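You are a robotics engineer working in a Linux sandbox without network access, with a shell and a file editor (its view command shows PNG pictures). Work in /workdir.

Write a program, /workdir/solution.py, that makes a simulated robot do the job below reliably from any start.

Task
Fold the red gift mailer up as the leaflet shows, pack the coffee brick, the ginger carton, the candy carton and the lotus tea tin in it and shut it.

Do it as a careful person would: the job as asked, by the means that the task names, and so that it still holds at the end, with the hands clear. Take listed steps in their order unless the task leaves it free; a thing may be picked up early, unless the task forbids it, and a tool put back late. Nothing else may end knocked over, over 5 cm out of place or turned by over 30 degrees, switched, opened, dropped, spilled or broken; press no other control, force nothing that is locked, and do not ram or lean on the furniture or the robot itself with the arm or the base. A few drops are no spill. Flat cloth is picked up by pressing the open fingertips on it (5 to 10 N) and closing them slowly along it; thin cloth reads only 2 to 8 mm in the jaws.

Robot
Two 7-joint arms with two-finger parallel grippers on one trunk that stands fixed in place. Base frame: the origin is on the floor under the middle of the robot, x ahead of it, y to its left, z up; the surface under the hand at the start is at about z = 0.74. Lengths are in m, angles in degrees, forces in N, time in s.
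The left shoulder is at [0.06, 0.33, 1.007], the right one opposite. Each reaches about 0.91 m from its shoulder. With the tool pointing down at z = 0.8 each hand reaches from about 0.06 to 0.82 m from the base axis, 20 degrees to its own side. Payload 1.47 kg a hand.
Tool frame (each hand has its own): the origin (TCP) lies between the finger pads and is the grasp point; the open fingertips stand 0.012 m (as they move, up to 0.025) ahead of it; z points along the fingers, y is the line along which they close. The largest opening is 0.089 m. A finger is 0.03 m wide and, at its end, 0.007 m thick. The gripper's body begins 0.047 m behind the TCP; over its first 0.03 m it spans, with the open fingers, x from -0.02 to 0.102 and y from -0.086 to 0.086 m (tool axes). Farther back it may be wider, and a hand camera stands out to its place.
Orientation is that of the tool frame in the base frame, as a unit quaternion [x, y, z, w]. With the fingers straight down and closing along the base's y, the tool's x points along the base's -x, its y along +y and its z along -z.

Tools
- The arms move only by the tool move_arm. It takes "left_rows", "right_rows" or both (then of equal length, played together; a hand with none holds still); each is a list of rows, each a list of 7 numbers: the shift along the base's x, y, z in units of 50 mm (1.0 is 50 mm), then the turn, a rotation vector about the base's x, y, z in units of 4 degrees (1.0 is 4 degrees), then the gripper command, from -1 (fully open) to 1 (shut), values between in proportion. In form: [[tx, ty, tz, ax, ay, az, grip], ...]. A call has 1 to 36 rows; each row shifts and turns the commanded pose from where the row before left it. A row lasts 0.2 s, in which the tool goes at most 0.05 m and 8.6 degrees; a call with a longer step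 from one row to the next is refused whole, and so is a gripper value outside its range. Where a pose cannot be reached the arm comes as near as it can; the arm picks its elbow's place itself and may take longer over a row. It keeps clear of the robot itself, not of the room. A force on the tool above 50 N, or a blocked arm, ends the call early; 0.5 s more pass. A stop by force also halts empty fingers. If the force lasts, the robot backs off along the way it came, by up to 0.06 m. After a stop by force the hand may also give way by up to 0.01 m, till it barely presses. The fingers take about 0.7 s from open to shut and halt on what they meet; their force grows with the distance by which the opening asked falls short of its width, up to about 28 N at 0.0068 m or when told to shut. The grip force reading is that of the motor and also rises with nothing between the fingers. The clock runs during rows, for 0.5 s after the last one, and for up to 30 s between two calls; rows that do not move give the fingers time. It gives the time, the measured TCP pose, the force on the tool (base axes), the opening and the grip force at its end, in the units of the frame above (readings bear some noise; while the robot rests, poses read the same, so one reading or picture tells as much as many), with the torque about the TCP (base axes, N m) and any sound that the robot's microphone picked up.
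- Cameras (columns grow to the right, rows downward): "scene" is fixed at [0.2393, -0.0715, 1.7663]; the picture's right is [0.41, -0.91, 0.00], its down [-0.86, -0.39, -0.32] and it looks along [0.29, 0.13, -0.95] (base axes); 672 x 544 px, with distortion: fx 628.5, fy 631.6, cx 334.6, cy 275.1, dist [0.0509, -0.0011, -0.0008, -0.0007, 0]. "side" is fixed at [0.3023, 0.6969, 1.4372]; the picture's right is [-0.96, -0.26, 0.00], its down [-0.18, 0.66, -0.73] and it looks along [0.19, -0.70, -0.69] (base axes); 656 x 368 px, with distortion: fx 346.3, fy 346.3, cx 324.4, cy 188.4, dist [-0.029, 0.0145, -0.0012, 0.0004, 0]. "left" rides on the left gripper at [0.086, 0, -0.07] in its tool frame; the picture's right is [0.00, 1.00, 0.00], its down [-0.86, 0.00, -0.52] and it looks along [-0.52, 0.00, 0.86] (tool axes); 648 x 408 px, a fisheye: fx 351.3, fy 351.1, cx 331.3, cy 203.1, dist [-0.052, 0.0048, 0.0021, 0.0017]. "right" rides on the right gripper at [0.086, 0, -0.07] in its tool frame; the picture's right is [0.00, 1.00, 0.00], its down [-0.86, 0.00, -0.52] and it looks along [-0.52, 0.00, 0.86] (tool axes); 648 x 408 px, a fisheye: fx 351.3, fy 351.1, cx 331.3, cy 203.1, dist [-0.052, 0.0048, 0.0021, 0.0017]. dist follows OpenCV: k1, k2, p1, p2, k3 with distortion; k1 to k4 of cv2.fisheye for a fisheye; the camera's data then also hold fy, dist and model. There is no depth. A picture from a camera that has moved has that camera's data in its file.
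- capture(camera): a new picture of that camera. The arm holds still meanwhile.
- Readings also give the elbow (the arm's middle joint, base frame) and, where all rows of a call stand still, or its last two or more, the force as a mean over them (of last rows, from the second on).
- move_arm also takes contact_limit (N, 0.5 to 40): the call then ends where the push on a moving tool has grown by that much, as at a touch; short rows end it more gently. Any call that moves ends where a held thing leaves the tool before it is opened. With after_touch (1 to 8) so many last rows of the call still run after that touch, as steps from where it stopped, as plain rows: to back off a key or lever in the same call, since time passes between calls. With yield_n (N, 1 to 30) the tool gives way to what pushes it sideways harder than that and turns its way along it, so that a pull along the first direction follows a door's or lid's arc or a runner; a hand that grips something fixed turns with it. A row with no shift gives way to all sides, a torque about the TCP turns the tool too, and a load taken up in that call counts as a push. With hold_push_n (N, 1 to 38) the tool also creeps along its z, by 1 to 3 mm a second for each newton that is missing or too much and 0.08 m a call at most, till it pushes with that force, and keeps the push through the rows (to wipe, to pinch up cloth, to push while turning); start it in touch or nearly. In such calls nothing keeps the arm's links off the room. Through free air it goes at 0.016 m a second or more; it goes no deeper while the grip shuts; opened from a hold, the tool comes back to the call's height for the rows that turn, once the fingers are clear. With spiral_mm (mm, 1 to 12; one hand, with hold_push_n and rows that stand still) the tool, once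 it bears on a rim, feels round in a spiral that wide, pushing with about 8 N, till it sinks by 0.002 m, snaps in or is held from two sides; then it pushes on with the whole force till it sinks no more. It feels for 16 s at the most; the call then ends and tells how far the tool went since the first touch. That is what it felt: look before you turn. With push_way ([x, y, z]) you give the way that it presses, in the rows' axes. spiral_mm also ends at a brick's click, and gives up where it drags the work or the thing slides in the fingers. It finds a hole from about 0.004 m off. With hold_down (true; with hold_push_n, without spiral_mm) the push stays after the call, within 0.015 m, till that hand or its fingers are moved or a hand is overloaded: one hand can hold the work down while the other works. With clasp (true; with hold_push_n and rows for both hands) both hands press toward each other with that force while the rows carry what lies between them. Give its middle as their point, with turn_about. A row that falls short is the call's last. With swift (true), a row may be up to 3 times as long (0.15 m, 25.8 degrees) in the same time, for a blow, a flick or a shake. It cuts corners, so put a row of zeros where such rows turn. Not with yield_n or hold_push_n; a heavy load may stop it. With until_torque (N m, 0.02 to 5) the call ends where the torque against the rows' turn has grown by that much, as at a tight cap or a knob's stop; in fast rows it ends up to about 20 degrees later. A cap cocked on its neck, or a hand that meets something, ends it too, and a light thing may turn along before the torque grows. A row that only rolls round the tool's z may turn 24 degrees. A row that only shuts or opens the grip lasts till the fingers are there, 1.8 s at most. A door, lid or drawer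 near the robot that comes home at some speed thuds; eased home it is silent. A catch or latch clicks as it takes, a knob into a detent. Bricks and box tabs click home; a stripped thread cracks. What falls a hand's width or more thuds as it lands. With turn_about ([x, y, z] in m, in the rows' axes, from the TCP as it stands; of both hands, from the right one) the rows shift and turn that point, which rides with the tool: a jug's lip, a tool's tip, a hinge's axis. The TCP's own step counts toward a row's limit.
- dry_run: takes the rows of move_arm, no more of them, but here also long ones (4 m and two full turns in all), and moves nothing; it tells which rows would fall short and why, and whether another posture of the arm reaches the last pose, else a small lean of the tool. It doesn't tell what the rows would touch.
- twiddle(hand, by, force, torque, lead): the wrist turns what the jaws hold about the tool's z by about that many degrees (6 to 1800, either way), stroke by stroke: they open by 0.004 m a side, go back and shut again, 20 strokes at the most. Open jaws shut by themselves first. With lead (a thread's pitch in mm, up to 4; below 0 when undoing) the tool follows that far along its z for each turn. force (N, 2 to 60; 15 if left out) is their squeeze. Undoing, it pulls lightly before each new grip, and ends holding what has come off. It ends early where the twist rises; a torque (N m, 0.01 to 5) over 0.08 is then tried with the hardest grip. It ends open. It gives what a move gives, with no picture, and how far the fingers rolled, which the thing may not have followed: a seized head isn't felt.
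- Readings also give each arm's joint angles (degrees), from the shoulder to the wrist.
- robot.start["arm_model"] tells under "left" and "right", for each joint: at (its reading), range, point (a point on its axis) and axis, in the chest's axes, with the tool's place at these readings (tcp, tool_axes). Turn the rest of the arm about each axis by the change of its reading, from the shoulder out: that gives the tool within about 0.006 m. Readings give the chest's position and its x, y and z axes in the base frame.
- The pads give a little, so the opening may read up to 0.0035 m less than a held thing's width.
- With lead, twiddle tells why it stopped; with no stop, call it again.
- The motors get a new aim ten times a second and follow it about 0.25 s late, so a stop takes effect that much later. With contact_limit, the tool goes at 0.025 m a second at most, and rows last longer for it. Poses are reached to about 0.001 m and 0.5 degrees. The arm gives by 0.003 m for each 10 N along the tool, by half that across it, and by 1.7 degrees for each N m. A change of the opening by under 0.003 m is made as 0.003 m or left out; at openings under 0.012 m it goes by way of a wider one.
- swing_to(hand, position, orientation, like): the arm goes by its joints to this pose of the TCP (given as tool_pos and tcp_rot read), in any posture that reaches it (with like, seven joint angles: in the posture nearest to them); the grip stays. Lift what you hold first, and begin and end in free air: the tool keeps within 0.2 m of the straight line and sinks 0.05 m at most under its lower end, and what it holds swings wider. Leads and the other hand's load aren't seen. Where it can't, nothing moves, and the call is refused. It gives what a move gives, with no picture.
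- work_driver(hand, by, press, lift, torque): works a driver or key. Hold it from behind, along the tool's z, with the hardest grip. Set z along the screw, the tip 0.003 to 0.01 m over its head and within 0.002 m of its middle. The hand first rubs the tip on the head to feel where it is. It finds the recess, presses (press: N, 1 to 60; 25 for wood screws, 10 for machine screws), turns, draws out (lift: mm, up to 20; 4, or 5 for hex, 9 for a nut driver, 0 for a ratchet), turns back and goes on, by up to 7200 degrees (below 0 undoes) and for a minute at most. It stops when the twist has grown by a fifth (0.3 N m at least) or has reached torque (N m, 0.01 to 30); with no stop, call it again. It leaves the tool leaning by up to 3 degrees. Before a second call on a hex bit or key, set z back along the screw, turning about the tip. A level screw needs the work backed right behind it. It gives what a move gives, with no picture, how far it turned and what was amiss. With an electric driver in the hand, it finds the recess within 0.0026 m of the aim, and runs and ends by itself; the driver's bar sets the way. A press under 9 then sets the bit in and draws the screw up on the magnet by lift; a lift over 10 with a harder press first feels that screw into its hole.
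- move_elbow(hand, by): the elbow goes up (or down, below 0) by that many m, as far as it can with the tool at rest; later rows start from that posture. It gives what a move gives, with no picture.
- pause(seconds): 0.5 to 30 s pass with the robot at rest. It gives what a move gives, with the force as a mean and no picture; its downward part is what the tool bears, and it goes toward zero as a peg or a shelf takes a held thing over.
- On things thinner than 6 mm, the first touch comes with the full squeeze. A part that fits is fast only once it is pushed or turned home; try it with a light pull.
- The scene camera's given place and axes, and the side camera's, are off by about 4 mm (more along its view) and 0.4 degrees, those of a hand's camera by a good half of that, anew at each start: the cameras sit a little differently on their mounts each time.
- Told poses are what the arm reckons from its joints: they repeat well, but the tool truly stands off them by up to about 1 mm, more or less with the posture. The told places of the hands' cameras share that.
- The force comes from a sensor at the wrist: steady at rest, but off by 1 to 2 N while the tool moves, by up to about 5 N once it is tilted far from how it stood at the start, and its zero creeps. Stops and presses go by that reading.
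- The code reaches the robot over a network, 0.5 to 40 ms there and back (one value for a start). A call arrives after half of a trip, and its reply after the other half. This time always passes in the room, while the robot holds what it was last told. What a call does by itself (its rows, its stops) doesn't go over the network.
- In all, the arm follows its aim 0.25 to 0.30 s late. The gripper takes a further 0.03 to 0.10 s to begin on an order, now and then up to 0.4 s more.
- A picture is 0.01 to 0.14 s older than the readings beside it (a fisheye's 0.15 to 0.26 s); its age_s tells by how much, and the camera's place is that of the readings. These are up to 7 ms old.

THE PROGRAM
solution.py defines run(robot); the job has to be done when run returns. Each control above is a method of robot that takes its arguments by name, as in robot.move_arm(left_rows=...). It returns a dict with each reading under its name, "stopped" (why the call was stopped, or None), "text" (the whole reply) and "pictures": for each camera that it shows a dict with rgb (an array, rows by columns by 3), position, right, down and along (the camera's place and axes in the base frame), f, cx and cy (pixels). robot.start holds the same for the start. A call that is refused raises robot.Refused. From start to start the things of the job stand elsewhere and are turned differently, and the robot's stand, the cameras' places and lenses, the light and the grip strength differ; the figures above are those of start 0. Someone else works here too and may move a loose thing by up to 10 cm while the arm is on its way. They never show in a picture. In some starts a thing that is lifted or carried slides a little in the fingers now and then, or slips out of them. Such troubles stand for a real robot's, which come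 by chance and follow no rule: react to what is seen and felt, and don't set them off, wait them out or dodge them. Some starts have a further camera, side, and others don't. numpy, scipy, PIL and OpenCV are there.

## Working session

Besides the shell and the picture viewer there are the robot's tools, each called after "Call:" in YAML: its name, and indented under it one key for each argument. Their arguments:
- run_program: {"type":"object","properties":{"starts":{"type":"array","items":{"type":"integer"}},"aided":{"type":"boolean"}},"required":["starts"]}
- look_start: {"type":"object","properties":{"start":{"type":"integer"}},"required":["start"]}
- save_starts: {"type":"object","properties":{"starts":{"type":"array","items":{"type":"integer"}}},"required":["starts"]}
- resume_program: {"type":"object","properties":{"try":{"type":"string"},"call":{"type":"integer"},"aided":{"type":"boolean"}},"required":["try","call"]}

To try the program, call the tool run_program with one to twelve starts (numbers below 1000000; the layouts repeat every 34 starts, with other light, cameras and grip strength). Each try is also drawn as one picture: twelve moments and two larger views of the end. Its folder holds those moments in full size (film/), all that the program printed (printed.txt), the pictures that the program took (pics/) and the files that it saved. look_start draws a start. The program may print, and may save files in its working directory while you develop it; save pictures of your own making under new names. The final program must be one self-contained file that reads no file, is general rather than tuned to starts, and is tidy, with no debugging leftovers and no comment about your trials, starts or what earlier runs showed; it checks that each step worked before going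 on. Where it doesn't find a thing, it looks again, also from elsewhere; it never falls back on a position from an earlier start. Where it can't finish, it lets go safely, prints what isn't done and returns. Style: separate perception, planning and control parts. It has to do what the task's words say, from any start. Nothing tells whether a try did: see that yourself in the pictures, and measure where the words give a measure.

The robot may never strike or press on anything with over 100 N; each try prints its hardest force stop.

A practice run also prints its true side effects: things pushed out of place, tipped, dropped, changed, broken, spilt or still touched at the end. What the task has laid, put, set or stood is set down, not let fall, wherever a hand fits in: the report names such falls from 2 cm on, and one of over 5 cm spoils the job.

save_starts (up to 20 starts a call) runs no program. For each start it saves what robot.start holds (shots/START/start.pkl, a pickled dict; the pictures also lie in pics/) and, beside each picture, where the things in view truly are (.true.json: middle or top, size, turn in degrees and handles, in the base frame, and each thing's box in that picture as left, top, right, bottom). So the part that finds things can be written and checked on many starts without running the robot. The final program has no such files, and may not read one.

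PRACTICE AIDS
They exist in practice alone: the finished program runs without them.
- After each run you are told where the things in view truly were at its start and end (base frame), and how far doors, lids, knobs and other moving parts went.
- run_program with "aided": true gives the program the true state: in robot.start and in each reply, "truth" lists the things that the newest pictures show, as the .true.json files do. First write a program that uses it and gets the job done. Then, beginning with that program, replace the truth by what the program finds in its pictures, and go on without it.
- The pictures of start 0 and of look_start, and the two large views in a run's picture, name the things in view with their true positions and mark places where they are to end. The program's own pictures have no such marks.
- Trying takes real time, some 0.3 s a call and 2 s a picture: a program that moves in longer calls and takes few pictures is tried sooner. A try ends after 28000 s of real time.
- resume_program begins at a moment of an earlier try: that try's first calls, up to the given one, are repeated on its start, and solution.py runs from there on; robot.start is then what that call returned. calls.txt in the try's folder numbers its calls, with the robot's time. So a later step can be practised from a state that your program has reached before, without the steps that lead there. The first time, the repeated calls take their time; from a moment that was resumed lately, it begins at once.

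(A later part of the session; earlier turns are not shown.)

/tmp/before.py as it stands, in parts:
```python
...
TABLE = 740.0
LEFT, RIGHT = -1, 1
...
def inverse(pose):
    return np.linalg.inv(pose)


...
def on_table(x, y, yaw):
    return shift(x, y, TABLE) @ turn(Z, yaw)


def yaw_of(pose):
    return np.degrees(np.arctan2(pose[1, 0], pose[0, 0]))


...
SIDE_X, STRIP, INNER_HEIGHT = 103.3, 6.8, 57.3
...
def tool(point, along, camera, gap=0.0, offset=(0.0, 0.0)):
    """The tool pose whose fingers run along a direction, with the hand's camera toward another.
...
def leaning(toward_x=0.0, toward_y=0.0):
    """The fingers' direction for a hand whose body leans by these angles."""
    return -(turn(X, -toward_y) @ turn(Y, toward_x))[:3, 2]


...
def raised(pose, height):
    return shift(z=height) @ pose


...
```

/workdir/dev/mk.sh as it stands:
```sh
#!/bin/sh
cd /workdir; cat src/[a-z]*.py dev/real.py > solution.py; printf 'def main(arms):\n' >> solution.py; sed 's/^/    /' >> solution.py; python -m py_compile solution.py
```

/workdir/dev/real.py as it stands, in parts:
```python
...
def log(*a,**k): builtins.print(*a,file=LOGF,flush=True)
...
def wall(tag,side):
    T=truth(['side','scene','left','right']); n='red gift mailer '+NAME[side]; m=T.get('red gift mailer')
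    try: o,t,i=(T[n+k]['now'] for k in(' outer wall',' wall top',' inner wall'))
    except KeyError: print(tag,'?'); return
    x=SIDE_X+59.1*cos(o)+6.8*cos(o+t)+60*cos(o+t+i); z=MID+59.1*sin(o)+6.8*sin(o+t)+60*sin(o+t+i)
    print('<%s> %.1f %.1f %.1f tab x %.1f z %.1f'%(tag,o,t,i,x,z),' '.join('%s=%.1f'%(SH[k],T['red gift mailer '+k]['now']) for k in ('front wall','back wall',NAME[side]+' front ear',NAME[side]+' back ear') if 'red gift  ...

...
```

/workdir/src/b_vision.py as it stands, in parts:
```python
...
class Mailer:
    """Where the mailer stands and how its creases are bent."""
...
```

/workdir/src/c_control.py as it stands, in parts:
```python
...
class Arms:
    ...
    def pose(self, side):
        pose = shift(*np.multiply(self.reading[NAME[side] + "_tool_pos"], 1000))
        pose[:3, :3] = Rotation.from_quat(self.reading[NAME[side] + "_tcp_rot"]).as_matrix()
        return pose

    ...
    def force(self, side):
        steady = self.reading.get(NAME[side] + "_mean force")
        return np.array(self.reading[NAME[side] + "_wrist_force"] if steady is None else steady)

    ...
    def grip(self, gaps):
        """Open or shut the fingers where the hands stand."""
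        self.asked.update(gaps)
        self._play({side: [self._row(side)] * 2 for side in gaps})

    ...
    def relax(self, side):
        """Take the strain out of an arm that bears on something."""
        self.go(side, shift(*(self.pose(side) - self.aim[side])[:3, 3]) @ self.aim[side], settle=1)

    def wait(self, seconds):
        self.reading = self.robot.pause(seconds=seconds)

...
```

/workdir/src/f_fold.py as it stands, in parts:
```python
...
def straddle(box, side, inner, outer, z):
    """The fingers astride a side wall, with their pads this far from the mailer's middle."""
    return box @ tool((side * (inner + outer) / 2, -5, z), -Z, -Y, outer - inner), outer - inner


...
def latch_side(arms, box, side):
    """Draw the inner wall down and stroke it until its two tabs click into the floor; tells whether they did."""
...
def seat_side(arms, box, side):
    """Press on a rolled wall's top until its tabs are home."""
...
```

```bash
cd /workdir && cat > dev/wall178.txt <<'EOF'
side=RIGHT
local=tool((side*(SIDE_X-4-43),-5,62),leaning(0),-Y,56,(0,side*(28+7)))
b=arms.pose(side)@inverse(local); box=on_table(b[0,3],b[1,3],yaw_of(b))
eyes.mailer=Mailer(box,{'front':89,'back':89})
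arms.asked[RIGHT]=56
def go(*places, **options):
    arms.go(side, *(straddle(box, side, *place) for place in places), **options)
wall('start',side)
EOF
(cat dev/wall178.txt; cat <<'EOF'
go((63, 119, 52), (65, 109, 48), (68, 108, 36), (73, 108, 20), pace=8)
go((80, 106, 20), (84, 105.5, 20), (88, 105, 20), (92, 105, 20), settle=1)
wall('nearly',side)
arms.grip({side:0}); wall('pinched',side)
for z in range(17,-8,-3):
    arms.go(side, straddle(box, side, 95.5, 104.5, z)[0], pace=3, settle=1); wall('push %d'%z,side)
    if arms.force(side)[2]>36: break
arms.relax(side); wall('relaxed',side)
go((86,114,12),settle=1); wall('opened',side)
go((86,114,78)); seat_side(arms,box,side); wall('seated',side)
EOF
) | sh dev/mk.sh
```

```text
(no output)
```

Call:
resume_program:
  try: "093_start178"
  call: 182
  aided: true

```text
start 178: the program ran to its end; ended at 306 s after 82 calls; force stops 0; side effects: tet box left front ear is still touched; tet box left back ear is still touched; picture: runs/101_start178/film.png
truly, at the start (base frame, m): red gift mailer middle [0.435, -0.037, 0.741], turned -74.0 degrees; coffee brick middle [0.538, 0.24, 0.753], turned 75.0 degrees; red gift mailer inside top [0.439, -0.036, 0.743], turned -74.0 degrees; ginger carton middle [0.363, 0.327, 0.752], turned 137.0 degrees; candy carton middle [0.393, -0.432, 0.751], turned -28.0 degrees; lotus tea tin middle [0.554, -0.465, 0.753], turned 123.0 degrees; red gift mailer left back ear middle [0.486, 0.109, 0.741], turned to 0.0 degrees (shut 90.0, open 0.0); red gift mailer left outer wall middle [0.399, 0.091, 0.741], turned to -0.0 degrees (shut 90.0, open 0.0); red gift mailer left wall top middle [0.39, 0.122, 0.741], turned to 0.0 degrees (shut 90.0, open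 0.0); red gift mailer left inner wall middle [0.381, 0.153, 0.741], turned to 0.0 degrees (shut 90.0, open 0.0); red gift mailer left lid wing middle [0.577, 0.121, 0.741], turned to 0.0 degrees (shut 90.0, open 0.0); red gift mailer back wall middle [0.522, -0.013, 0.741], turned to -0.0 degrees (shut 90.0, open 0.0); red gift mailer left front ear middle [0.316, 0.061, 0.741], turned to -0.0 degrees (shut 90.0, open 0.0); red gift mailer right front ear middle [0.385, -0.183, 0.741], turned to -0.0 degrees (shut 90.0, open 0.0); red gift mailer right inner wall middle [0.49, -0.228, 0.741], turned to 0.0 degrees (shut 90.0, open 0.0); red gift mailer right wall top middle [0.481, -0.197, 0.741], turned to 0.0 degrees (shut 90.0, open 0.0)
truly, at the end (base frame, m): red gift mailer middle [0.489, 0.003, 0.741], turned -91.0 degrees; coffee brick middle [0.576, 0.305, 0.753], turned 90.0 degrees; red gift mailer inside top [0.493, 0.003, 0.743], turned -91.0 degrees; ginger carton middle [0.363, 0.327, 0.752], turned 137.0 degrees; candy carton middle [0.393, -0.432, 0.751], turned -28.0 degrees; lotus tea tin middle [0.554, -0.465, 0.753], turned 123.0 degrees; red gift mailer left back ear middle [0.523, 0.103, 0.769], turned to 90.0 degrees (shut 90.0, open 0.0); red gift mailer left front ear middle [0.457, 0.103, 0.769], turned to 90.0 degrees (shut 90.0, open 0.0); red gift mailer right wall top middle [0.488, -0.097, 0.8], turned to 92.8 degrees (shut 90.0, open 0.0); red gift mailer left outer wall middle [0.49, 0.136, 0.742], turned to 0.8 degrees (shut 90.0, open 0.0); red gift mailer right inner wall middle [0.488, -0.093, 0.771], turned to 86.5 degrees (shut 90.0, open 0.0); red gift mailer right outer wall middle [0.488, -0.101, 0.771], turned to 89.5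 degrees (shut 90.0, open 0.0); red gift mailer left wall top middle [0.49, 0.169, 0.742], turned to 0.5 degrees (shut 90.0, open 0.0); red gift mailer right lid wing middle [0.555, -0.111, 0.86], turned to 0.9 degrees (shut 90.0, open 0.0); red gift mailer right back ear middle [0.521, -0.097, 0.769], turned to 89.5 degrees (shut 90.0, open 0.0); red gift mailer left inner wall middle [0.491, 0.201, 0.743], turned to 0.1 degrees (shut 90.0, open 0.0)
truly, parts that move: red gift mailer left back ear turns from 90 (shut) to 0 (open) degrees: 0 at the start, 0 to 91.1 on the way, 90 at the end; red gift mailer left outer wall turns from 90 (shut) to 0 (open) degrees: -0 at the start, -0 to 0.9 on the way, 0.8 at the end; red gift mailer left wall top turns from 90 (shut) to 0 (open) degrees: 0 at the start, 0 to 0.5 on the way, 0.5 at the end; red gift mailer left inner wall turns from 90 (shut) to 0 (open) degrees: 0 at the start, 0 to 0.1 on the way, 0.1 at the end; red gift mailer left lid wing turns from 90 (shut) to 0 (open) degrees: 0 at the start, 0 to 0.1 on the way, 0.1 at the end; red gift mailer back wall turns from 90 (shut) to 0 (open) degrees: -0 at the start, -0 to -0 on the way, -0 at the end; red gift mailer left front ear turns from 90 (shut) to 0 (open) degrees: -0 at the start, -0 to 91 on the way, 90 at the end; red gift mailer right front ear turns from 90 (shut) to 0 (open) degrees: -0 at the start, -0 to 90.1 on the way, 89.5 at the end
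```

```bash
cd /workdir && cat $(ls -d runs/*_start178 | tail -1)/log.txt | cut -c1-230
```

```text
<start> 90.1 68.8 21.9 tab x 36.9 z 62.1 rf=89.7 rb=89.6 ([0.489, 0.003, 0.741], 0) F [ 0.8 -0.3  2.5] w 55.8 tip [91.5 -5.  63.5] clicks 0
<nearly> 89.5 70.7 103.8 tab x 91.1 z 3.1 rf=89.5 rb=89.5 ([0.489, 0.004, 0.742], 0) F [ 0.  -0.8  0.3] w 13.7 tip [98.7 -5.7 18.2] clicks 0
<pinched> 90.0 69.3 110.7 tab x 96.9 z 2.9 rf=89.6 rb=89.6 ([0.489, 0.004, 0.742], 0) F [-0.2 -2.  -0.1] w 9.4 tip [100.   -5.4  17.9] clicks 0
<push 17> 90.1 69.3 110.7 tab x 96.9 z 2.8 rf=89.6 rb=89.6 ([0.489, 0.004, 0.741], 0) F [-0.7 -2.1  3.3] w 9.4 tip [100.   -5.3  17.5] clicks 0
<push 14> 90.1 69.3 110.7 tab x 96.9 z 2.8 rf=89.7 rb=89.7 ([0.489, 0.004, 0.741], 0) F [-2.5 -3.9  8. ] w 9.4 tip [99.9 -5.3 17.5] clicks 0
<push 11> 90.3 69.3 110.7 tab x 96.9 z 2.8 rf=89.8 rb=89.8 ([0.489, 0.004, 0.741], 0) F [-5.  -6.5 14.8] w 9.4 tip [99.8 -5.3 17.4] clicks 0
<push 8> 90.3 69.6 110.5 tab x 97.0 z 2.8 rf=89.8 rb=89.8 ([0.489, 0.004, 0.741], 0) F [-6.2 -8.2 20.2] w 9.4 tip [99.7 -5.3 17.2] clicks 0
<push 5> 90.3 70.0 110.0 tab x 96.9 z 2.7 rf=89.8 rb=89.8 ([0.489, 0.005, 0.741], 0) F [-6.1 -9.2 22.2] w 9.4 tip [99.5 -4.5 15.3] clicks 0
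<push 2> 90.3 70.1 110.0 tab x 97.0 z 2.7 rf=89.8 rb=89.8 ([0.489, 0.005, 0.741], 0) F [-6.9 -9.9 28.3] w 9.4 tip [99.5 -4.5 15.3] clicks 0
<push -1> 90.3 70.7 109.4 tab x 97.0 z 2.7 rf=89.8 rb=89.8 ([0.489, 0.005, 0.741], 0) F [ -8.8 -12.2  34.1] w 9.4 tip [99.5 -4.5 15.2] clicks 0
<push -4> 90.3 71.8 108.4 tab x 97.0 z 2.5 rf=89.8 rb=89.8 ([0.489, 0.005, 0.741], 0) F [ -8.3 -12.4  35.6] w 9.4 tip [99.6 -3.8 12.8] clicks 0
<push -7> 90.3 72.9 107.3 tab x 97.0 z 2.4 rf=89.8 rb=89.8 ([0.489, 0.005, 0.741], 0) F [ -7.7 -13.6  35.8] w 9.4 tip [99.6 -3.4 10.3] clicks 0
<relaxed> 90.1 73.2 107.0 tab x 97.0 z 2.4 rf=89.7 rb=89.7 ([0.489, 0.005, 0.742], 0) F [-0.1 -3.   2.1] w 9.4 tip [99.7 -3.4 10.3] clicks 0
<opened> 89.8 71.8 107.2 tab x 95.8 z 2.6 rf=89.6 rb=89.6 ([0.489, 0.003, 0.742], 0) F [-0.2  0.   0.1] w 28.5 tip [99.9 -4.9 11.6] clicks 0
KEYS [('heard', 'click, click')]
   >> 301.5 heard: click, click
<seated> 89.5 92.8 86.5 tab x 95.8 z 0.2 rf=89.5 rb=89.5 ([0.489, 0.003, 0.741], 0) F [-0.1  0.2 -0.5] w 0.0 tip [99.1 -4.4 79.2] clicks 2
```

```bash
cd /workdir && grep -c "clicked home" runs/08[34]_*/printed.txt runs/09[23]_*/printed.txt | grep -v ":0"; (cat dev/wall178.txt; cat <<'EOF'
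go((63, 119, 54), (66, 106, 54), pace=8, settle=1); wall('a',side)
go((78, 105, 56), (86, 105, 57), (91, 105, 58), pace=4, settle=1); wall('b',side)
for z in (56,54,52):
    go((91,105,z), pace=3, settle=1); wall('push %d'%z,side)
arms.wait(3); wall('held',side)
go((80,106,52),(70, 108, 38), pace=8, settle=1); wall('back',side)
go((73, 108, 20), (76, 108, 6), pace=8); wall('low',side)
go((80, 106, 6), (84, 105.5, 6), (88, 105, 7), (92, 105, 8), settle=1)
wall("nearly", side)
arms.grip({side: 0})
wall("pinched", side)
arms.go(side, straddle(box, side, 100, 109, 9)[0], pace=4, settle=1)
wall("drawn", side)
go((98, 112, 9), settle=3)
wall("eased", side)
go((99, 113, 3), pace=2, settle=2)
wall("stroked", side)
go((86, 114, 5), settle=1)
wall("opened", side)
go((86,114,78)); seat_side(arms,box,side); wall('seated',side)
EOF
) | sh dev/mk.sh
```

```text
runs/093_start178/printed.txt:3
```

Call:
resume_program:
  try: "093_start178"
  call: 182
  aided: true

```text
start 178: the program ran to its end; ended at 317 s after 87 calls; force stops 0; side effects: tet box left front ear is still touched; tet box left back ear is still touched; picture: runs/102_start178/film.png
truly, at the start (base frame, m): red gift mailer middle [0.435, -0.037, 0.741], turned -74.0 degrees; coffee brick middle [0.538, 0.24, 0.753], turned 75.0 degrees; red gift mailer inside top [0.439, -0.036, 0.743], turned -74.0 degrees; ginger carton middle [0.363, 0.327, 0.752], turned 137.0 degrees; candy carton middle [0.393, -0.432, 0.751], turned -28.0 degrees; lotus tea tin middle [0.554, -0.465, 0.753], turned 123.0 degrees; red gift mailer left back ear middle [0.486, 0.109, 0.741], turned to 0.0 degrees (shut 90.0, open 0.0); red gift mailer left outer wall middle [0.399, 0.091, 0.741],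 turned to -0.0 degrees (shut 90.0, open 0.0); red gift mailer left wall top middle [0.39, 0.122, 0.741], turned to 0.0 degrees (shut 90.0, open 0.0); red gift mailer left inner wall middle [0.381, 0.153, 0.741], turned to 0.0 degrees (shut 90.0, open 0.0); red gift mailer left lid wing middle [0.577, 0.121, 0.741], turned to 0.0 degrees (shut 90.0, open 0.0); red gift mailer back wall middle [0.522, -0.013, 0.741], turned to -0.0 degrees (shut 90.0, open 0.0); red gift mailer left front ear middle [0.316, 0.061, 0.741], turned to -0.0 degrees (shut 90.0, open 0.0); red gift mailer right front ear middle [0.385, -0.183, 0.741], turned to -0.0 degrees (shut 90.0, open 0.0); red gift mailer right inner wall middle [0.49, -0.228, 0.741], turned to 0.0 degrees (shut 90.0, open 0.0); red gift mailer right wall top middle [0.481, -0.197, 0.741], turned to 0.0 degrees (shut 90.0, open 0.0)
truly, at the end (base frame, m): red gift mailer middle [0.489, 0.003, 0.742], turned -91.0 degrees; coffee brick middle [0.576, 0.305, 0.753], turned 90.0 degrees; red gift mailer inside top [0.493, 0.003, 0.743], turned -91.0 degrees; ginger carton middle [0.363, 0.327, 0.752], turned 137.0 degrees; candy carton middle [0.393, -0.432, 0.751], turned -28.0 degrees; lotus tea tin middle [0.554, -0.465, 0.753], turned 123.0 degrees; red gift mailer left back ear middle [0.523, 0.102, 0.769], turned to 90.1 degrees (shut 90.0, open 0.0); red gift mailer left front ear middle [0.456, 0.103, 0.769], turned to 90.1 degrees (shut 90.0, open 0.0); red gift mailer right inner wall middle [0.487, -0.111, 0.805], turned to 65.9 degrees (shut 90.0, open 0.0); red gift mailer left outer wall middle [0.49, 0.136, 0.742], turned to 0.8 degrees (shut 90.0, open 0.0); red gift mailer right wall top middle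 [0.487, -0.138, 0.791], turned to 41.4 degrees (shut 90.0, open 0.0); red gift mailer left wall top middle [0.49, 0.169, 0.742], turned to 0.5 degrees (shut 90.0, open 0.0); red gift mailer right lid wing middle [0.555, -0.112, 0.86], turned to 0.9 degrees (shut 90.0, open 0.0); red gift mailer right front ear middle [0.454, -0.097, 0.769], turned to 89.4 degrees (shut 90.0, open 0.0); red gift mailer right outer wall middle [0.487, -0.119, 0.764], turned to 50.7 degrees (shut 90.0, open 0.0); red gift mailer right back ear middle [0.521, -0.098, 0.769], turned to 87.8 degrees (shut 90.0, open 0.0)
truly, parts that move: red gift mailer left back ear turns from 90 (shut) to 0 (open) degrees: 0 at the start, 0 to 91.1 on the way, 90.1 at the end; red gift mailer left outer wall turns from 90 (shut) to 0 (open) degrees: -0 at the start, -0 to 0.9 on the way, 0.8 at the end; red gift mailer left wall top turns from 90 (shut) to 0 (open) degrees: 0 at the start, 0 to 0.5 on the way, 0.5 at the end; red gift mailer left inner wall turns from 90 (shut) to 0 (open) degrees: 0 at the start, 0 to 0.1 on the way, 0.1 at the end; red gift mailer left lid wing turns from 90 (shut) to 0 (open) degrees: 0 at the start, 0 to 0.1 on the way, 0.1 at the end; red gift mailer back wall turns from 90 (shut) to 0 (open) degrees: -0 at the start, -0 to -0 on the way, -0 at the end; red gift mailer left front ear turns from 90 (shut) to 0 (open) degrees: -0 at the start, -0 to 91.1 on the way, 90.1 at the end; red gift mailer right front ear turns from 90 (shut) to 0 (open) degrees: -0 at the start, -0 to 96.2 on the way, 89.4 at the end
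```

```bash
cd /workdir && cat $(ls -d runs/*_start178 | tail -1)/log.txt | cut -c1-230
```

```text
<start> 90.1 68.8 21.9 tab x 36.9 z 62.1 rf=89.7 rb=89.7 ([0.489, 0.003, 0.741], 0) F [ 0.8 -0.3  2.5] w 55.8 tip [91.5 -5.  63.5] clicks 0
<a> 89.8 70.0 37.6 tab x 39.9 z 44.9 rf=89.6 rb=89.6 ([0.489, 0.002, 0.742], 0) F [-0.2  1.2  1.3] w 40.6 tip [86.4 -5.7 53.3] clicks 0
<b> 89.1 68.8 73.9 tab x 60.8 z 15.8 rf=89.5 rb=89.5 ([0.489, 0.003, 0.743], 1) F [-0.1  0.1 -1.2] w 15.6 tip [98.2 -5.1 56.5] clicks 0
<push 56> 89.3 68.9 73.9 tab x 60.9 z 15.6 rf=89.5 ([0.489, 0.003, 0.743], 1) F [ 0.2  0.  -0.8] w 15.6 tip [98.2 -5.4 55.4] clicks 0
<push 54> 89.9 68.4 73.5 tab x 60.0 z 15.8 rf=89.6 ([0.489, 0.003, 0.742], 0) F [-0.5 -0.4 -0.2] w 15.6 tip [97.6 -4.8 54.2] clicks 0
<push 52> 89.9 68.8 73.5 tab x 60.3 z 15.5  ([0.489, 0.003, 0.741], 0) F [-0.8 -1.2  2.6] w 15.6 tip [97.9 -4.8 53.2] clicks 0
<held> 89.9 68.8 73.5 tab x 60.3 z 15.5  ([0.489, 0.003, 0.741], 0) F [-0.7 -1.3  2.6] w 15.6 tip [97.9 -4.8 53.2] clicks 0
<back> 87.4 66.0 65.9 tab x 53.5 z 25.4 F=90.9 rf=89.4 rb=89.5 ([0.489, 0.003, 0.741], 0) F [0.4 0.3 1.4] w 38.2 tip [88.4 -5.2 38.2] clicks 0
<low> 88.2 76.9 80.2 tab x 73.5 z 7.7 F=90.9 rf=89.5 rb=89.5 ([0.489, 0.003, 0.742], 0) F [-0.2  1.1  0.9] w 33.5 tip [92.  -5.8  6.3] clicks 0
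   >> 295.7 stopped in row 5 (right hand): the held thing left the tool; the commanded pose is now the measured one
<nearly> 89.7 68.1 107.7 tab x 92.6 z 3.2 rf=89.6 ([0.489, 0.004, 0.742], 0) F [ 0.  -1.6 -0.2] w 13.3 tip [98.5 -5.3  7.5] clicks 0
<pinched> 90.0 69.4 110.6 tab x 96.9 z 2.8 rf=89.6 rb=89.6 ([0.489, 0.005, 0.742], 0) F [-0.5 -2.9 -0.1] w 9.4 tip [99.4 -4.8  7.5] clicks 0
<drawn> 90.0 69.1 110.9 tab x 96.9 z 2.9 rf=89.6 rb=89.6 ([0.489, 0.001, 0.743], 1) F [-0.2  2.7  0.1] w 9.4 tip [103.2  -5.1   9.2] clicks 0
<eased> 90.0 69.0 110.9 tab x 96.8 z 2.9 rf=89.6 rb=89.6 ([0.489, 0.002, 0.742], 0) F [-0.1  1.6 -0.6] w 13.7 tip [104.4  -4.9   9.1] clicks 0
<stroked> 90.0 69.4 110.6 tab x 96.9 z 2.8 rf=89.6 rb=89.6 ([0.489, 0.002, 0.742], 0) F [-0.2  2.9  1.8] w 14.0 tip [105.1  -4.4   4.8] clicks 0
<opened> 89.1 65.3 102.4 tab x 84.4 z 5.0 rf=89.5 rb=89.5 ([0.489, 0.002, 0.742], 0) F [ 0.   0.8 -0.3] w 28.5 tip [99.6 -5.1  5.1] clicks 0
<seated> 50.7 41.4 65.9 tab x 84.9 z 76.4 rf=89.4 rb=87.8 ([0.489, 0.003, 0.742], 0) F [-0.1 -0.2  0. ] w 0.0 tip [99.2 -5.  78. ] clicks 0
```

```bash
cd /workdir && (cat dev/wall178.txt; cat <<'EOF'
go((63, 119, 52), (65, 109, 48), (70, 107, 42), pace=8)
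go((78, 106, 42), (84, 105.5, 42), (88, 105, 42), (92, 105, 42), settle=1)
wall('nearly',side)
arms.grip({side:0}); wall('pinched',side)
for z in range(38,0,-5):
    arms.go(side, straddle(box, side, 95.5, 104.5, z)[0], pace=5, settle=1); wall('push %d'%z,side)
    if arms.force(side)[2]>40: break
arms.relax(side); wall('relaxed',side)
go((86,114,arms.pose(side)[2,3]-TABLE-24),settle=1); wall('opened',side)
go((86,114,78)); seat_side(arms,box,side); wall('seated',side)
EOF
) | sh dev/mk.sh
```

```text
(no output)
```

Call:
resume_program:
  try: "093_start178"
  call: 182
  aided: true

```text
start 178: the program ran to its end; ended at 305 s after 78 calls; force stops 0; side effects: tet box left front ear is still touched; tet box left back ear is still touched; picture: runs/103_start178/film.png
truly, at the start (base frame, m): red gift mailer middle [0.435, -0.037, 0.741], turned -74.0 degrees; coffee brick middle [0.538, 0.24, 0.753], turned 75.0 degrees; red gift mailer inside top [0.439, -0.036, 0.743], turned -74.0 degrees; ginger carton middle [0.363, 0.327, 0.752], turned 137.0 degrees; candy carton middle [0.393, -0.432, 0.751], turned -28.0 degrees; lotus tea tin middle [0.554, -0.465, 0.753], turned 123.0 degrees; red gift mailer left back ear middle [0.486, 0.109, 0.741], turned to 0.0 degrees (shut 90.0, open 0.0); red gift mailer left outer wall middle [0.399, 0.091, 0.741], turned to -0.0 degrees (shut 90.0, open 0.0); red gift mailer left wall top middle [0.39, 0.122, 0.741], turned to 0.0 degrees (shut 90.0, open 0.0); red gift mailer left inner wall middle [0.381, 0.153, 0.741], turned to 0.0 degrees (shut 90.0, open 0.0); red gift mailer left lid wing middle [0.577, 0.121, 0.741], turned to 0.0 degrees (shut 90.0, open 0.0); red gift mailer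 back wall middle [0.522, -0.013, 0.741], turned to -0.0 degrees (shut 90.0, open 0.0); red gift mailer left front ear middle [0.316, 0.061, 0.741], turned to -0.0 degrees (shut 90.0, open 0.0); red gift mailer right front ear middle [0.385, -0.183, 0.741], turned to -0.0 degrees (shut 90.0, open 0.0); red gift mailer right inner wall middle [0.49, -0.228, 0.741], turned to 0.0 degrees (shut 90.0, open 0.0); red gift mailer right wall top middle [0.481, -0.197, 0.741], turned to 0.0 degrees (shut 90.0, open 0.0)
truly, at the end (base frame, m): red gift mailer middle [0.489, 0.003, 0.742], turned -90.0 degrees; coffee brick middle [0.576, 0.305, 0.753], turned 90.0 degrees; red gift mailer inside top [0.493, 0.003, 0.743], turned -90.0 degrees; ginger carton middle [0.363, 0.327, 0.752], turned 137.0 degrees; candy carton middle [0.393, -0.432, 0.751], turned -28.0 degrees; lotus tea tin middle [0.554, -0.465, 0.753], turned 123.0 degrees; red gift mailer left back ear middle [0.523, 0.103, 0.769], turned to 90.1 degrees (shut 90.0, open 0.0); red gift mailer left front ear middle [0.456, 0.104, 0.769], turned to 90.0 degrees (shut 90.0, open 0.0); red gift mailer right inner wall middle [0.488, -0.111, 0.806], turned to 68.2 degrees (shut 90.0, open 0.0); red gift mailer left outer wall middle [0.49, 0.136, 0.742], turned to 0.8 degrees (shut 90.0, open 0.0); red gift mailer right wall top middle [0.488, -0.138, 0.79], turned to 36.8 degrees (shut 90.0, open 0.0); red gift mailer left wall top middle [0.49, 0.169, 0.742], turned to 0.5 degrees (shut 90.0, open 0.0); red gift mailer right lid wing middle [0.555, -0.111, 0.86], turned to 0.9 degrees (shut 90.0, open 0.0); red gift mailer right front ear middle [0.455, -0.096, 0.769], turned to 89.4 degrees (shut 90.0, open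 0.0); red gift mailer right outer wall middle [0.488, -0.119, 0.764], turned to 50.3 degrees (shut 90.0, open 0.0); red gift mailer right back ear middle [0.521, -0.098, 0.769], turned to 87.9 degrees (shut 90.0, open 0.0)
truly, parts that move: red gift mailer left back ear turns from 90 (shut) to 0 (open) degrees: 0 at the start, 0 to 91 on the way, 90.1 at the end; red gift mailer left outer wall turns from 90 (shut) to 0 (open) degrees: -0 at the start, -0 to 0.9 on the way, 0.8 at the end; red gift mailer left wall top turns from 90 (shut) to 0 (open) degrees: 0 at the start, 0 to 0.5 on the way, 0.5 at the end; red gift mailer left inner wall turns from 90 (shut) to 0 (open) degrees: 0 at the start, 0 to 0.1 on the way, 0.1 at the end; red gift mailer left lid wing turns from 90 (shut) to 0 (open) degrees: 0 at the start, 0 to 0.1 on the way, 0.1 at the end; red gift mailer back wall turns from 90 (shut) to 0 (open) degrees: -0 at the start, -0 to -0 on the way, -0 at the end; red gift mailer left front ear turns from 90 (shut) to 0 (open) degrees: -0 at the start, -0 to 90.9 on the way, 90 at the end; red gift mailer right front ear turns from 90 (shut) to 0 (open) degrees: -0 at the start, -0 to 94.8 on the way, 89.4 at the end
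```

```bash
cd /workdir && cat $(ls -d runs/*_start178 | tail -1)/log.txt | cut -c1-230
```

```text
<start> 90.1 68.8 21.9 tab x 36.9 z 62.1 rf=89.7 rb=89.6 ([0.489, 0.003, 0.741], 0) F [ 0.8 -0.3  2.5] w 55.8 tip [91.5 -5.  63.5] clicks 0
   >> 282.9 stopped in row 5 (right hand): the held thing left the tool; the commanded pose is now the measured one
<nearly> 89.2 64.0 103.9 tab x 84.7 z 5.0 rf=89.5 rb=89.5 ([0.489, 0.004, 0.742], 0) F [-0.2 -0.7  0.1] w 13.7 tip [98.6 -5.  42.2] clicks 0
<pinched> 90.4 63.9 115.9 tab x 97.0 z 3.4 rf=89.9 rb=89.9 ([0.489, 0.005, 0.742], 0) F [-0.1 -1.6  0.1] w 9.4 tip [99.1 -5.1 42.2] clicks 0
<push 38> 90.4 63.8 115.9 tab x 96.9 z 3.4 rf=89.9 rb=89.9 ([0.489, 0.005, 0.741], 0) F [ 0.  -1.8  4.8] w 9.4 tip [99.  -4.8 41.1] clicks 0
<push 33> 90.4 63.8 116.0 tab x 97.0 z 3.4 rf=90.0 rb=90.0 ([0.489, 0.005, 0.741], 0) F [-3.  -5.5 15. ] w 9.4 tip [99.  -4.8 41.1] clicks 0
<push 28> 90.4 63.8 115.9 tab x 96.9 z 3.4 rf=90.0 rb=90.0 ([0.489, 0.005, 0.741], 0) F [-5.3 -8.4 22.1] w 9.4 tip [99.1 -4.4 39.5] clicks 0
<push 23> 90.4 64.0 115.7 tab x 96.9 z 3.4 rf=90.0 rb=90.0 ([0.489, 0.005, 0.741], 0) F [-5.6 -9.1 24.3] w 9.4 tip [99.2 -3.6 35.3] clicks 0
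<push 18> 90.4 64.1 115.7 tab x 97.0 z 3.4 rf=90.0 rb=90.0 ([0.489, 0.005, 0.741], 0) F [ -6.4 -11.3  32. ] w 9.4 tip [99.1 -3.5 35.3] clicks 0
<push 13> 90.4 64.5 115.3 tab x 96.9 z 3.3 rf=90.0 rb=90.0 ([0.489, 0.005, 0.741], 0) F [ -7.1 -12.3  36.2] w 9.4 tip [99.3 -2.8 31.8] clicks 0
<push 8> 90.4 64.9 114.9 tab x 96.9 z 3.3 rf=89.9 rb=89.9 ([0.489, 0.005, 0.741], 0) F [ -6.3 -12.   35.9] w 9.4 tip [98.9 -1.9 27.3] clicks 0
<push 3> 90.3 66.3 113.6 tab x 97.0 z 3.2 rf=89.8 rb=89.8 ([0.489, 0.005, 0.742], 0) F [ -5.3 -11.4  35.3] w 9.4 tip [99.1 -1.1 22.1] clicks 0
<relaxed> 90.2 66.4 113.5 tab x 97.0 z 3.2 rf=89.7 rb=89.7 ([0.489, 0.005, 0.742], 0) F [-0.4 -2.1  0.8] w 9.4 tip [99.5 -1.  22.4] clicks 0
<opened> 88.8 57.4 104.7 tab x 79.3 z 7.5 rf=89.5 rb=89.5 ([0.488, 0.003, 0.742], 0) F [0.4 1.4 0.1] w 28.5 tip [99.5 -5.3 23.6] clicks 0
<seated> 50.3 36.8 68.2 tab x 86.9 z 78.7 rf=89.4 rb=87.9 ([0.489, 0.003, 0.742], 0) F [ 0.  -0.3 -0.1] w 0.0 tip [98.8 -4.8 78. ] clicks 0
```

```bash
cd /workdir && for f in runs/06[3-8]_*/log.txt; do a=$(grep "^\[relaxed\]" $f | grep -o "F=[0-9]* B=[0-9]*" | tail -1); b=$(grep "^<nearly>" $f | head -1 | cut -d' ' -f2-4); c=$(grep -c "clicked home" $f); [ -n "$b" ] && echo "$f $a nearly $b retries $c"; done; (cat dev/wall178.txt; cat <<'EOF'
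for i in range(4):
    arms.go(LEFT,raised(arms.aim[LEFT],1.0),pace=2,settle=1); wall('eased ears %d'%i,side); log(arms.force(LEFT))
log(latch_side(arms,box,side))
EOF
) | sh dev/mk.sh
```

```text
runs/063_start54/log.txt  nearly 89.4 72.2 101.0 retries 0
runs/065_start21/log.txt F=86 B=87 nearly 89.4 71.6 102.2 retries 0
runs/065_start3/log.txt F=86 B=87 nearly 89.5 71.0 103.3 retries 0
runs/065_start37/log.txt F=86 B=87 nearly 89.4 71.6 102.2 retries 0
runs/065_start46/log.txt F=89 B=90 nearly 89.4 71.6 102.1 retries 0
runs/065_start54/log.txt F=87 B=88 nearly 89.5 71.2 103.0 retries 0
runs/065_start55/log.txt F=85 B=86 nearly 89.2 73.6 98.6 retries 0
runs/065_start60/log.txt F=89 B=89 nearly 89.3 72.5 100.5 retries 0
runs/065_start61/log.txt F=85 B=87 nearly 89.4 71.2 102.9 retries 0
runs/065_start62/log.txt F=90 B=88 nearly 89.8 69.4 109.3 retries 0
runs/065_start63/log.txt F=87 B=88 nearly 89.2 74.3 97.3 retries 0
runs/066_start62/log.txt F=89 B=87 nearly 89.9 63.9 112.1 retries 0
runs/068_start62/log.txt F=88 B=89 nearly 89.4 72.0 101.4 retries 0
```

Call:
resume_program:
  try: "093_start178"
  call: 182
  aided: true

```text
start 178: the program ran to its end; ended at 304 s after 68 calls; force stops 0; side effects: tet box left front ear is still touched; tet box left back ear is still touched; tet box right inner is still touched; picture: runs/104_start178/film.png
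truly, at the start (base frame, m): red gift mailer middle [0.435, -0.037, 0.741], turned -74.0 degrees; coffee brick middle [0.538, 0.24, 0.753], turned 75.0 degrees; red gift mailer inside top [0.439, -0.036, 0.743], turned -74.0 degrees; ginger carton middle [0.363, 0.327, 0.752], turned 137.0 degrees; candy carton middle [0.393, -0.432, 0.751], turned -28.0 degrees; lotus tea tin middle [0.554, -0.465, 0.753], turned 123.0 degrees; red gift mailer left back ear middle [0.486, 0.109, 0.741], turned to 0.0 degrees (shut 90.0, open 0.0); red gift mailer left outer wall middle [0.399, 0.091, 0.741], turned to -0.0 degrees (shut 90.0, open 0.0); red gift mailer left wall top middle [0.39, 0.122, 0.741], turned to 0.0 degrees (shut 90.0, open 0.0); red gift mailer left inner wall middle [0.381, 0.153, 0.741], turned to 0.0 degrees (shut 90.0, open 0.0); red gift mailer left lid wing middle [0.577, 0.121, 0.741], turned to 0.0 degrees (shut 90.0, open 0.0); red gift mailer back wall middle [0.522, -0.013, 0.741], turned to -0.0 degrees (shut 90.0, open 0.0); red gift mailer left front ear middle [0.316, 0.061, 0.741], turned to -0.0 degrees (shut 90.0, open 0.0); red gift mailer right front ear middle [0.385, -0.183, 0.741], turned to -0.0 degrees (shut 90.0, open 0.0); red gift mailer right inner wall middle [0.49, -0.228, 0.741], turned to 0.0 degrees (shut 90.0, open 0.0); red gift mailer right wall top middle [0.481, -0.197, 0.741], turned to 0.0 degrees (shut 90.0, open 0.0)
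truly, at the end (base frame, m): red gift mailer middle [0.489, 0.006, 0.743], turned -91.0 degrees; coffee brick middle [0.576, 0.305, 0.753], turned 90.0 degrees; red gift mailer inside top [0.493, 0.006, 0.744], turned -91.0 degrees; ginger carton middle [0.363, 0.327, 0.752], turned 137.0 degrees; candy carton middle [0.393, -0.432, 0.751], turned -28.0 degrees; lotus tea tin middle [0.554, -0.465, 0.753], turned 123.0 degrees; red gift mailer left back ear middle [0.523, 0.105, 0.772], turned to 91.5 degrees (shut 90.0, open 0.0); red gift mailer left front ear middle [0.457, 0.105, 0.772], turned to 91.6 degrees (shut 90.0, open 0.0); red gift mailer right inner wall middle [0.488, -0.115, 0.807], turned to 51.0 degrees (shut 90.0, open 0.0); red gift mailer left outer wall middle [0.491, 0.139, 0.745], turned to 0.7 degrees (shut 90.0, open 0.0); red gift mailer right wall top middle [0.488, -0.139, 0.786], turned to 48.7 degrees (shut 90.0, open 0.0); red gift mailer right lid wing middle [0.556, -0.11, 0.86], turned to 0.9 degrees (shut 90.0, open 0.0); red gift mailer left wall top middle [0.491, 0.172, 0.746], turned to 0.5 degrees (shut 90.0, open 0.0); red gift mailer right front ear middle [0.455, -0.094, 0.77], turned to 89.3 degrees (shut 90.0, open 0.0); red gift mailer right back ear middle [0.522, -0.095, 0.769], turned to 87.4 degrees (shut 90.0, open 0.0); red gift mailer right outer wall middle [0.488, -0.118, 0.762], turned to 45.0 degrees (shut 90.0, open 0.0)
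truly, parts that move: red gift mailer left back ear turns from 90 (shut) to 0 (open) degrees: 0 at the start, 0 to 91.7 on the way, 91.5 at the end; red gift mailer left outer wall turns from 90 (shut) to 0 (open) degrees: -0 at the start, -0 to 0.9 on the way, 0.7 at the end; red gift mailer left wall top turns from 90 (shut) to 0 (open) degrees: 0 at the start, 0 to 0.5 on the way, 0.5 at the end; red gift mailer left inner wall turns from 90 (shut) to 0 (open) degrees: 0 at the start, 0 to 0.1 on the way, 0.1 at the end; red gift mailer left lid wing turns from 90 (shut) to 0 (open) degrees: 0 at the start, 0 to 0.1 on the way, 0.1 at the end; red gift mailer back wall turns from 90 (shut) to 0 (open) degrees: -0 at the start, -0 to -0 on the way, -0 at the end; red gift mailer left front ear turns from 90 (shut) to 0 (open) degrees: -0 at the start, -0 to 91.7 on the way, 91.6 at the end; red gift mailer right front ear turns from 90 (shut) to 0 (open) degrees: -0 at the start, -0 to 89.7 on the way, 89.3 at the end
```

```bash
cd /workdir && cat $(ls -d runs/*_start178 | tail -1)/log.txt | cut -c1-230
```

```text
<start> 90.1 68.8 21.9 tab x 36.9 z 62.1 rf=89.7 rb=89.6 ([0.489, 0.003, 0.741], 0) F [ 0.8 -0.3  2.5] w 55.8 tip [91.5 -5.  63.5] clicks 0
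<eased ears 0> 89.9 70.0 21.8 tab x 37.0 z 61.0 rf=89.6 rb=89.6 ([0.489, 0.003, 0.742], 0) F [-0.4 -0.6  2.6] w 55.8 tip [91.4 -5.4 62.9] clicks 0
[ 0.   0.5 -0.1]
<eased ears 1> 89.8 70.6 21.8 tab x 37.1 z 60.4 rf=89.6 rb=89.6 ([0.489, 0.004, 0.742], 0) F [-0.1 -0.7  2.1] w 55.8 tip [91.4 -5.3 62.8] clicks 0
[ 0.1  0.1 -0.1]
<eased ears 2> 89.7 70.7 21.6 tab x 37.2 z 60.6 rf=89.6 rb=89.6 ([0.489, 0.004, 0.742], 0) F [ 0.  -0.8  1.8] w 55.8 tip [91.5 -5.4 63. ] clicks 0
[-0.1  0.4  0.1]
<eased ears 3> 89.7 71.1 21.6 tab x 37.2 z 60.2 rf=89.6 rb=89.6 ([0.489, 0.003, 0.743], 1) F [ 0.  -0.7  1.8] w 55.8 tip [91.5 -5.3 63. ] clicks 0
[-0.2  1.2  0.2]
<nearly> 89.6 70.1 105.1 tab x 91.9 z 3.1 rf=89.5 rb=89.5 ([0.489, 0.003, 0.745], 0) F [-0.5 -1.   0. ] w 14.4 tip [98.5 -5.3  6.6] clicks 0
<pinched> 90.0 69.6 110.4 tab x 96.9 z 2.8 rf=89.6 rb=89.6 ([0.489, 0.005, 0.745], 0) F [-0.4 -2.2 -0.2] w 9.4 tip [99.7 -5.3  6.3] clicks 0
<drawn> 90.0 69.3 110.7 tab x 96.9 z 2.9 rf=89.6 rb=89.6 ([0.489, 0.001, 0.746], 0) F [-0.2  2.5 -1. ] w 9.4 tip [103.3  -6.2   8.3] clicks 0
<eased> 89.9 69.2 109.6 tab x 95.7 z 2.9 rf=89.6 rb=89.6 ([0.489, 0.002, 0.745], 0) F [-0.2  2.5 -0.4] w 14.8 tip [104.5  -5.5   8.2] clicks 0
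<stroked> 89.9 69.2 109.6 tab x 95.7 z 2.9 rf=89.6 rb=89.6 ([0.49, 0.002, 0.743], 1) F [-0.6  3.2  1.8] w 15.2 tip [104.5  -4.6   3.8] clicks 0
<opened> 89.1 67.7 100.3 tab x 84.6 z 4.6 rf=89.5 rb=89.5 ([0.489, 0.002, 0.744], 0) F [-0.2  0.8  0.2] w 28.1 tip [99.8 -4.7  4.7] clicks 0
<seated> 45.0 48.7 51.0 tab x 95.7 z 84.6 rf=89.3 rb=87.4 ([0.489, 0.006, 0.743], 1) F [ 0.5 -2.5  2.1] w 8.2 tip [100.6  -4.9  77.5] clicks 0
False
```

```bash
cd /workdir && ls && ls old && wc -l src/*.py && cp old/final_v4.py solution.py && cat dev/final.py && cat dev/mk.sh
```

```text
__pycache__
dev
old
pics
runs
shots
solution.py
src
start0
view
final_v1.py
final_v2.py
final_v3.py
final_v4.py
src1
src10
src2
src3
src4
src5
src6
src7
src8
src9
  213 src/a_geometry.py
  547 src/b_vision.py
  177 src/c_control.py
  311 src/d_goods.py
  127 src/e_blank.py
  451 src/f_fold.py
  103 src/f_pack.py
  151 src/g_lid.py
   44 src/h_job.py
 2124 total
"""Builds the final solution.py: src without the development lines."""
import glob,re,ast,sys
src=''.join(open(f).read() for f in sorted(glob.glob('/workdir/src/[a-z]*.py')))
out=[l for l in src.split('\n') if not re.match(r'\s+(note|report|wall|inhand|inbox|log|keep)\(',l)]
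s='\n'.join(out).replace('met = arms.feel','arms.feel')
T=ast.parse(s); import builtins
defined={n.name for n in ast.walk(T) if isinstance(n,(ast.FunctionDef,ast.ClassDef))}|{n.id for n in ast.walk(T) if isinstance(n,ast.Name) and isinstance(n.ctx,ast.Store)}|{a.arg for n in ast.walk(T) if isinstance(n,ast.arguments) for a in n.args+n.kwonlyargs+[x for x in(n.vararg,n.kwarg) if x]}|{(a.asname or a.name) for n in ast.walk(T) if isinstance(n,(ast.Import,ast.ImportFrom)) for a in n.names}|{n.name for n in ast.walk(T) if isinstance(n,ast.ExceptHandler)}
used={n.id for n in ast.walk(T) if isinstance(n,ast.Name) and isinstance(n.ctx,ast.Load)}; attrs={n.attr for n in ast.walk(T) if isinstance(n,ast.Attribute)}
print('undefined',used-defined-set(dir(builtins)),'unused',{d for d in defined-used-attrs if d and not d.startswith('_')})
print('lines',len(out),'longest',max(map(len,out)))
open(sys.argv[1] if len(sys.argv)>1 else '/workdir/solution.py','w').write(s)
#!/bin/sh
cd /workdir; cat src/[a-z]*.py dev/real.py > solution.py; printf 'def main(arms):\n' >> solution.py; sed 's/^/    /' >> solution.py; python -m py_compile solution.py
```

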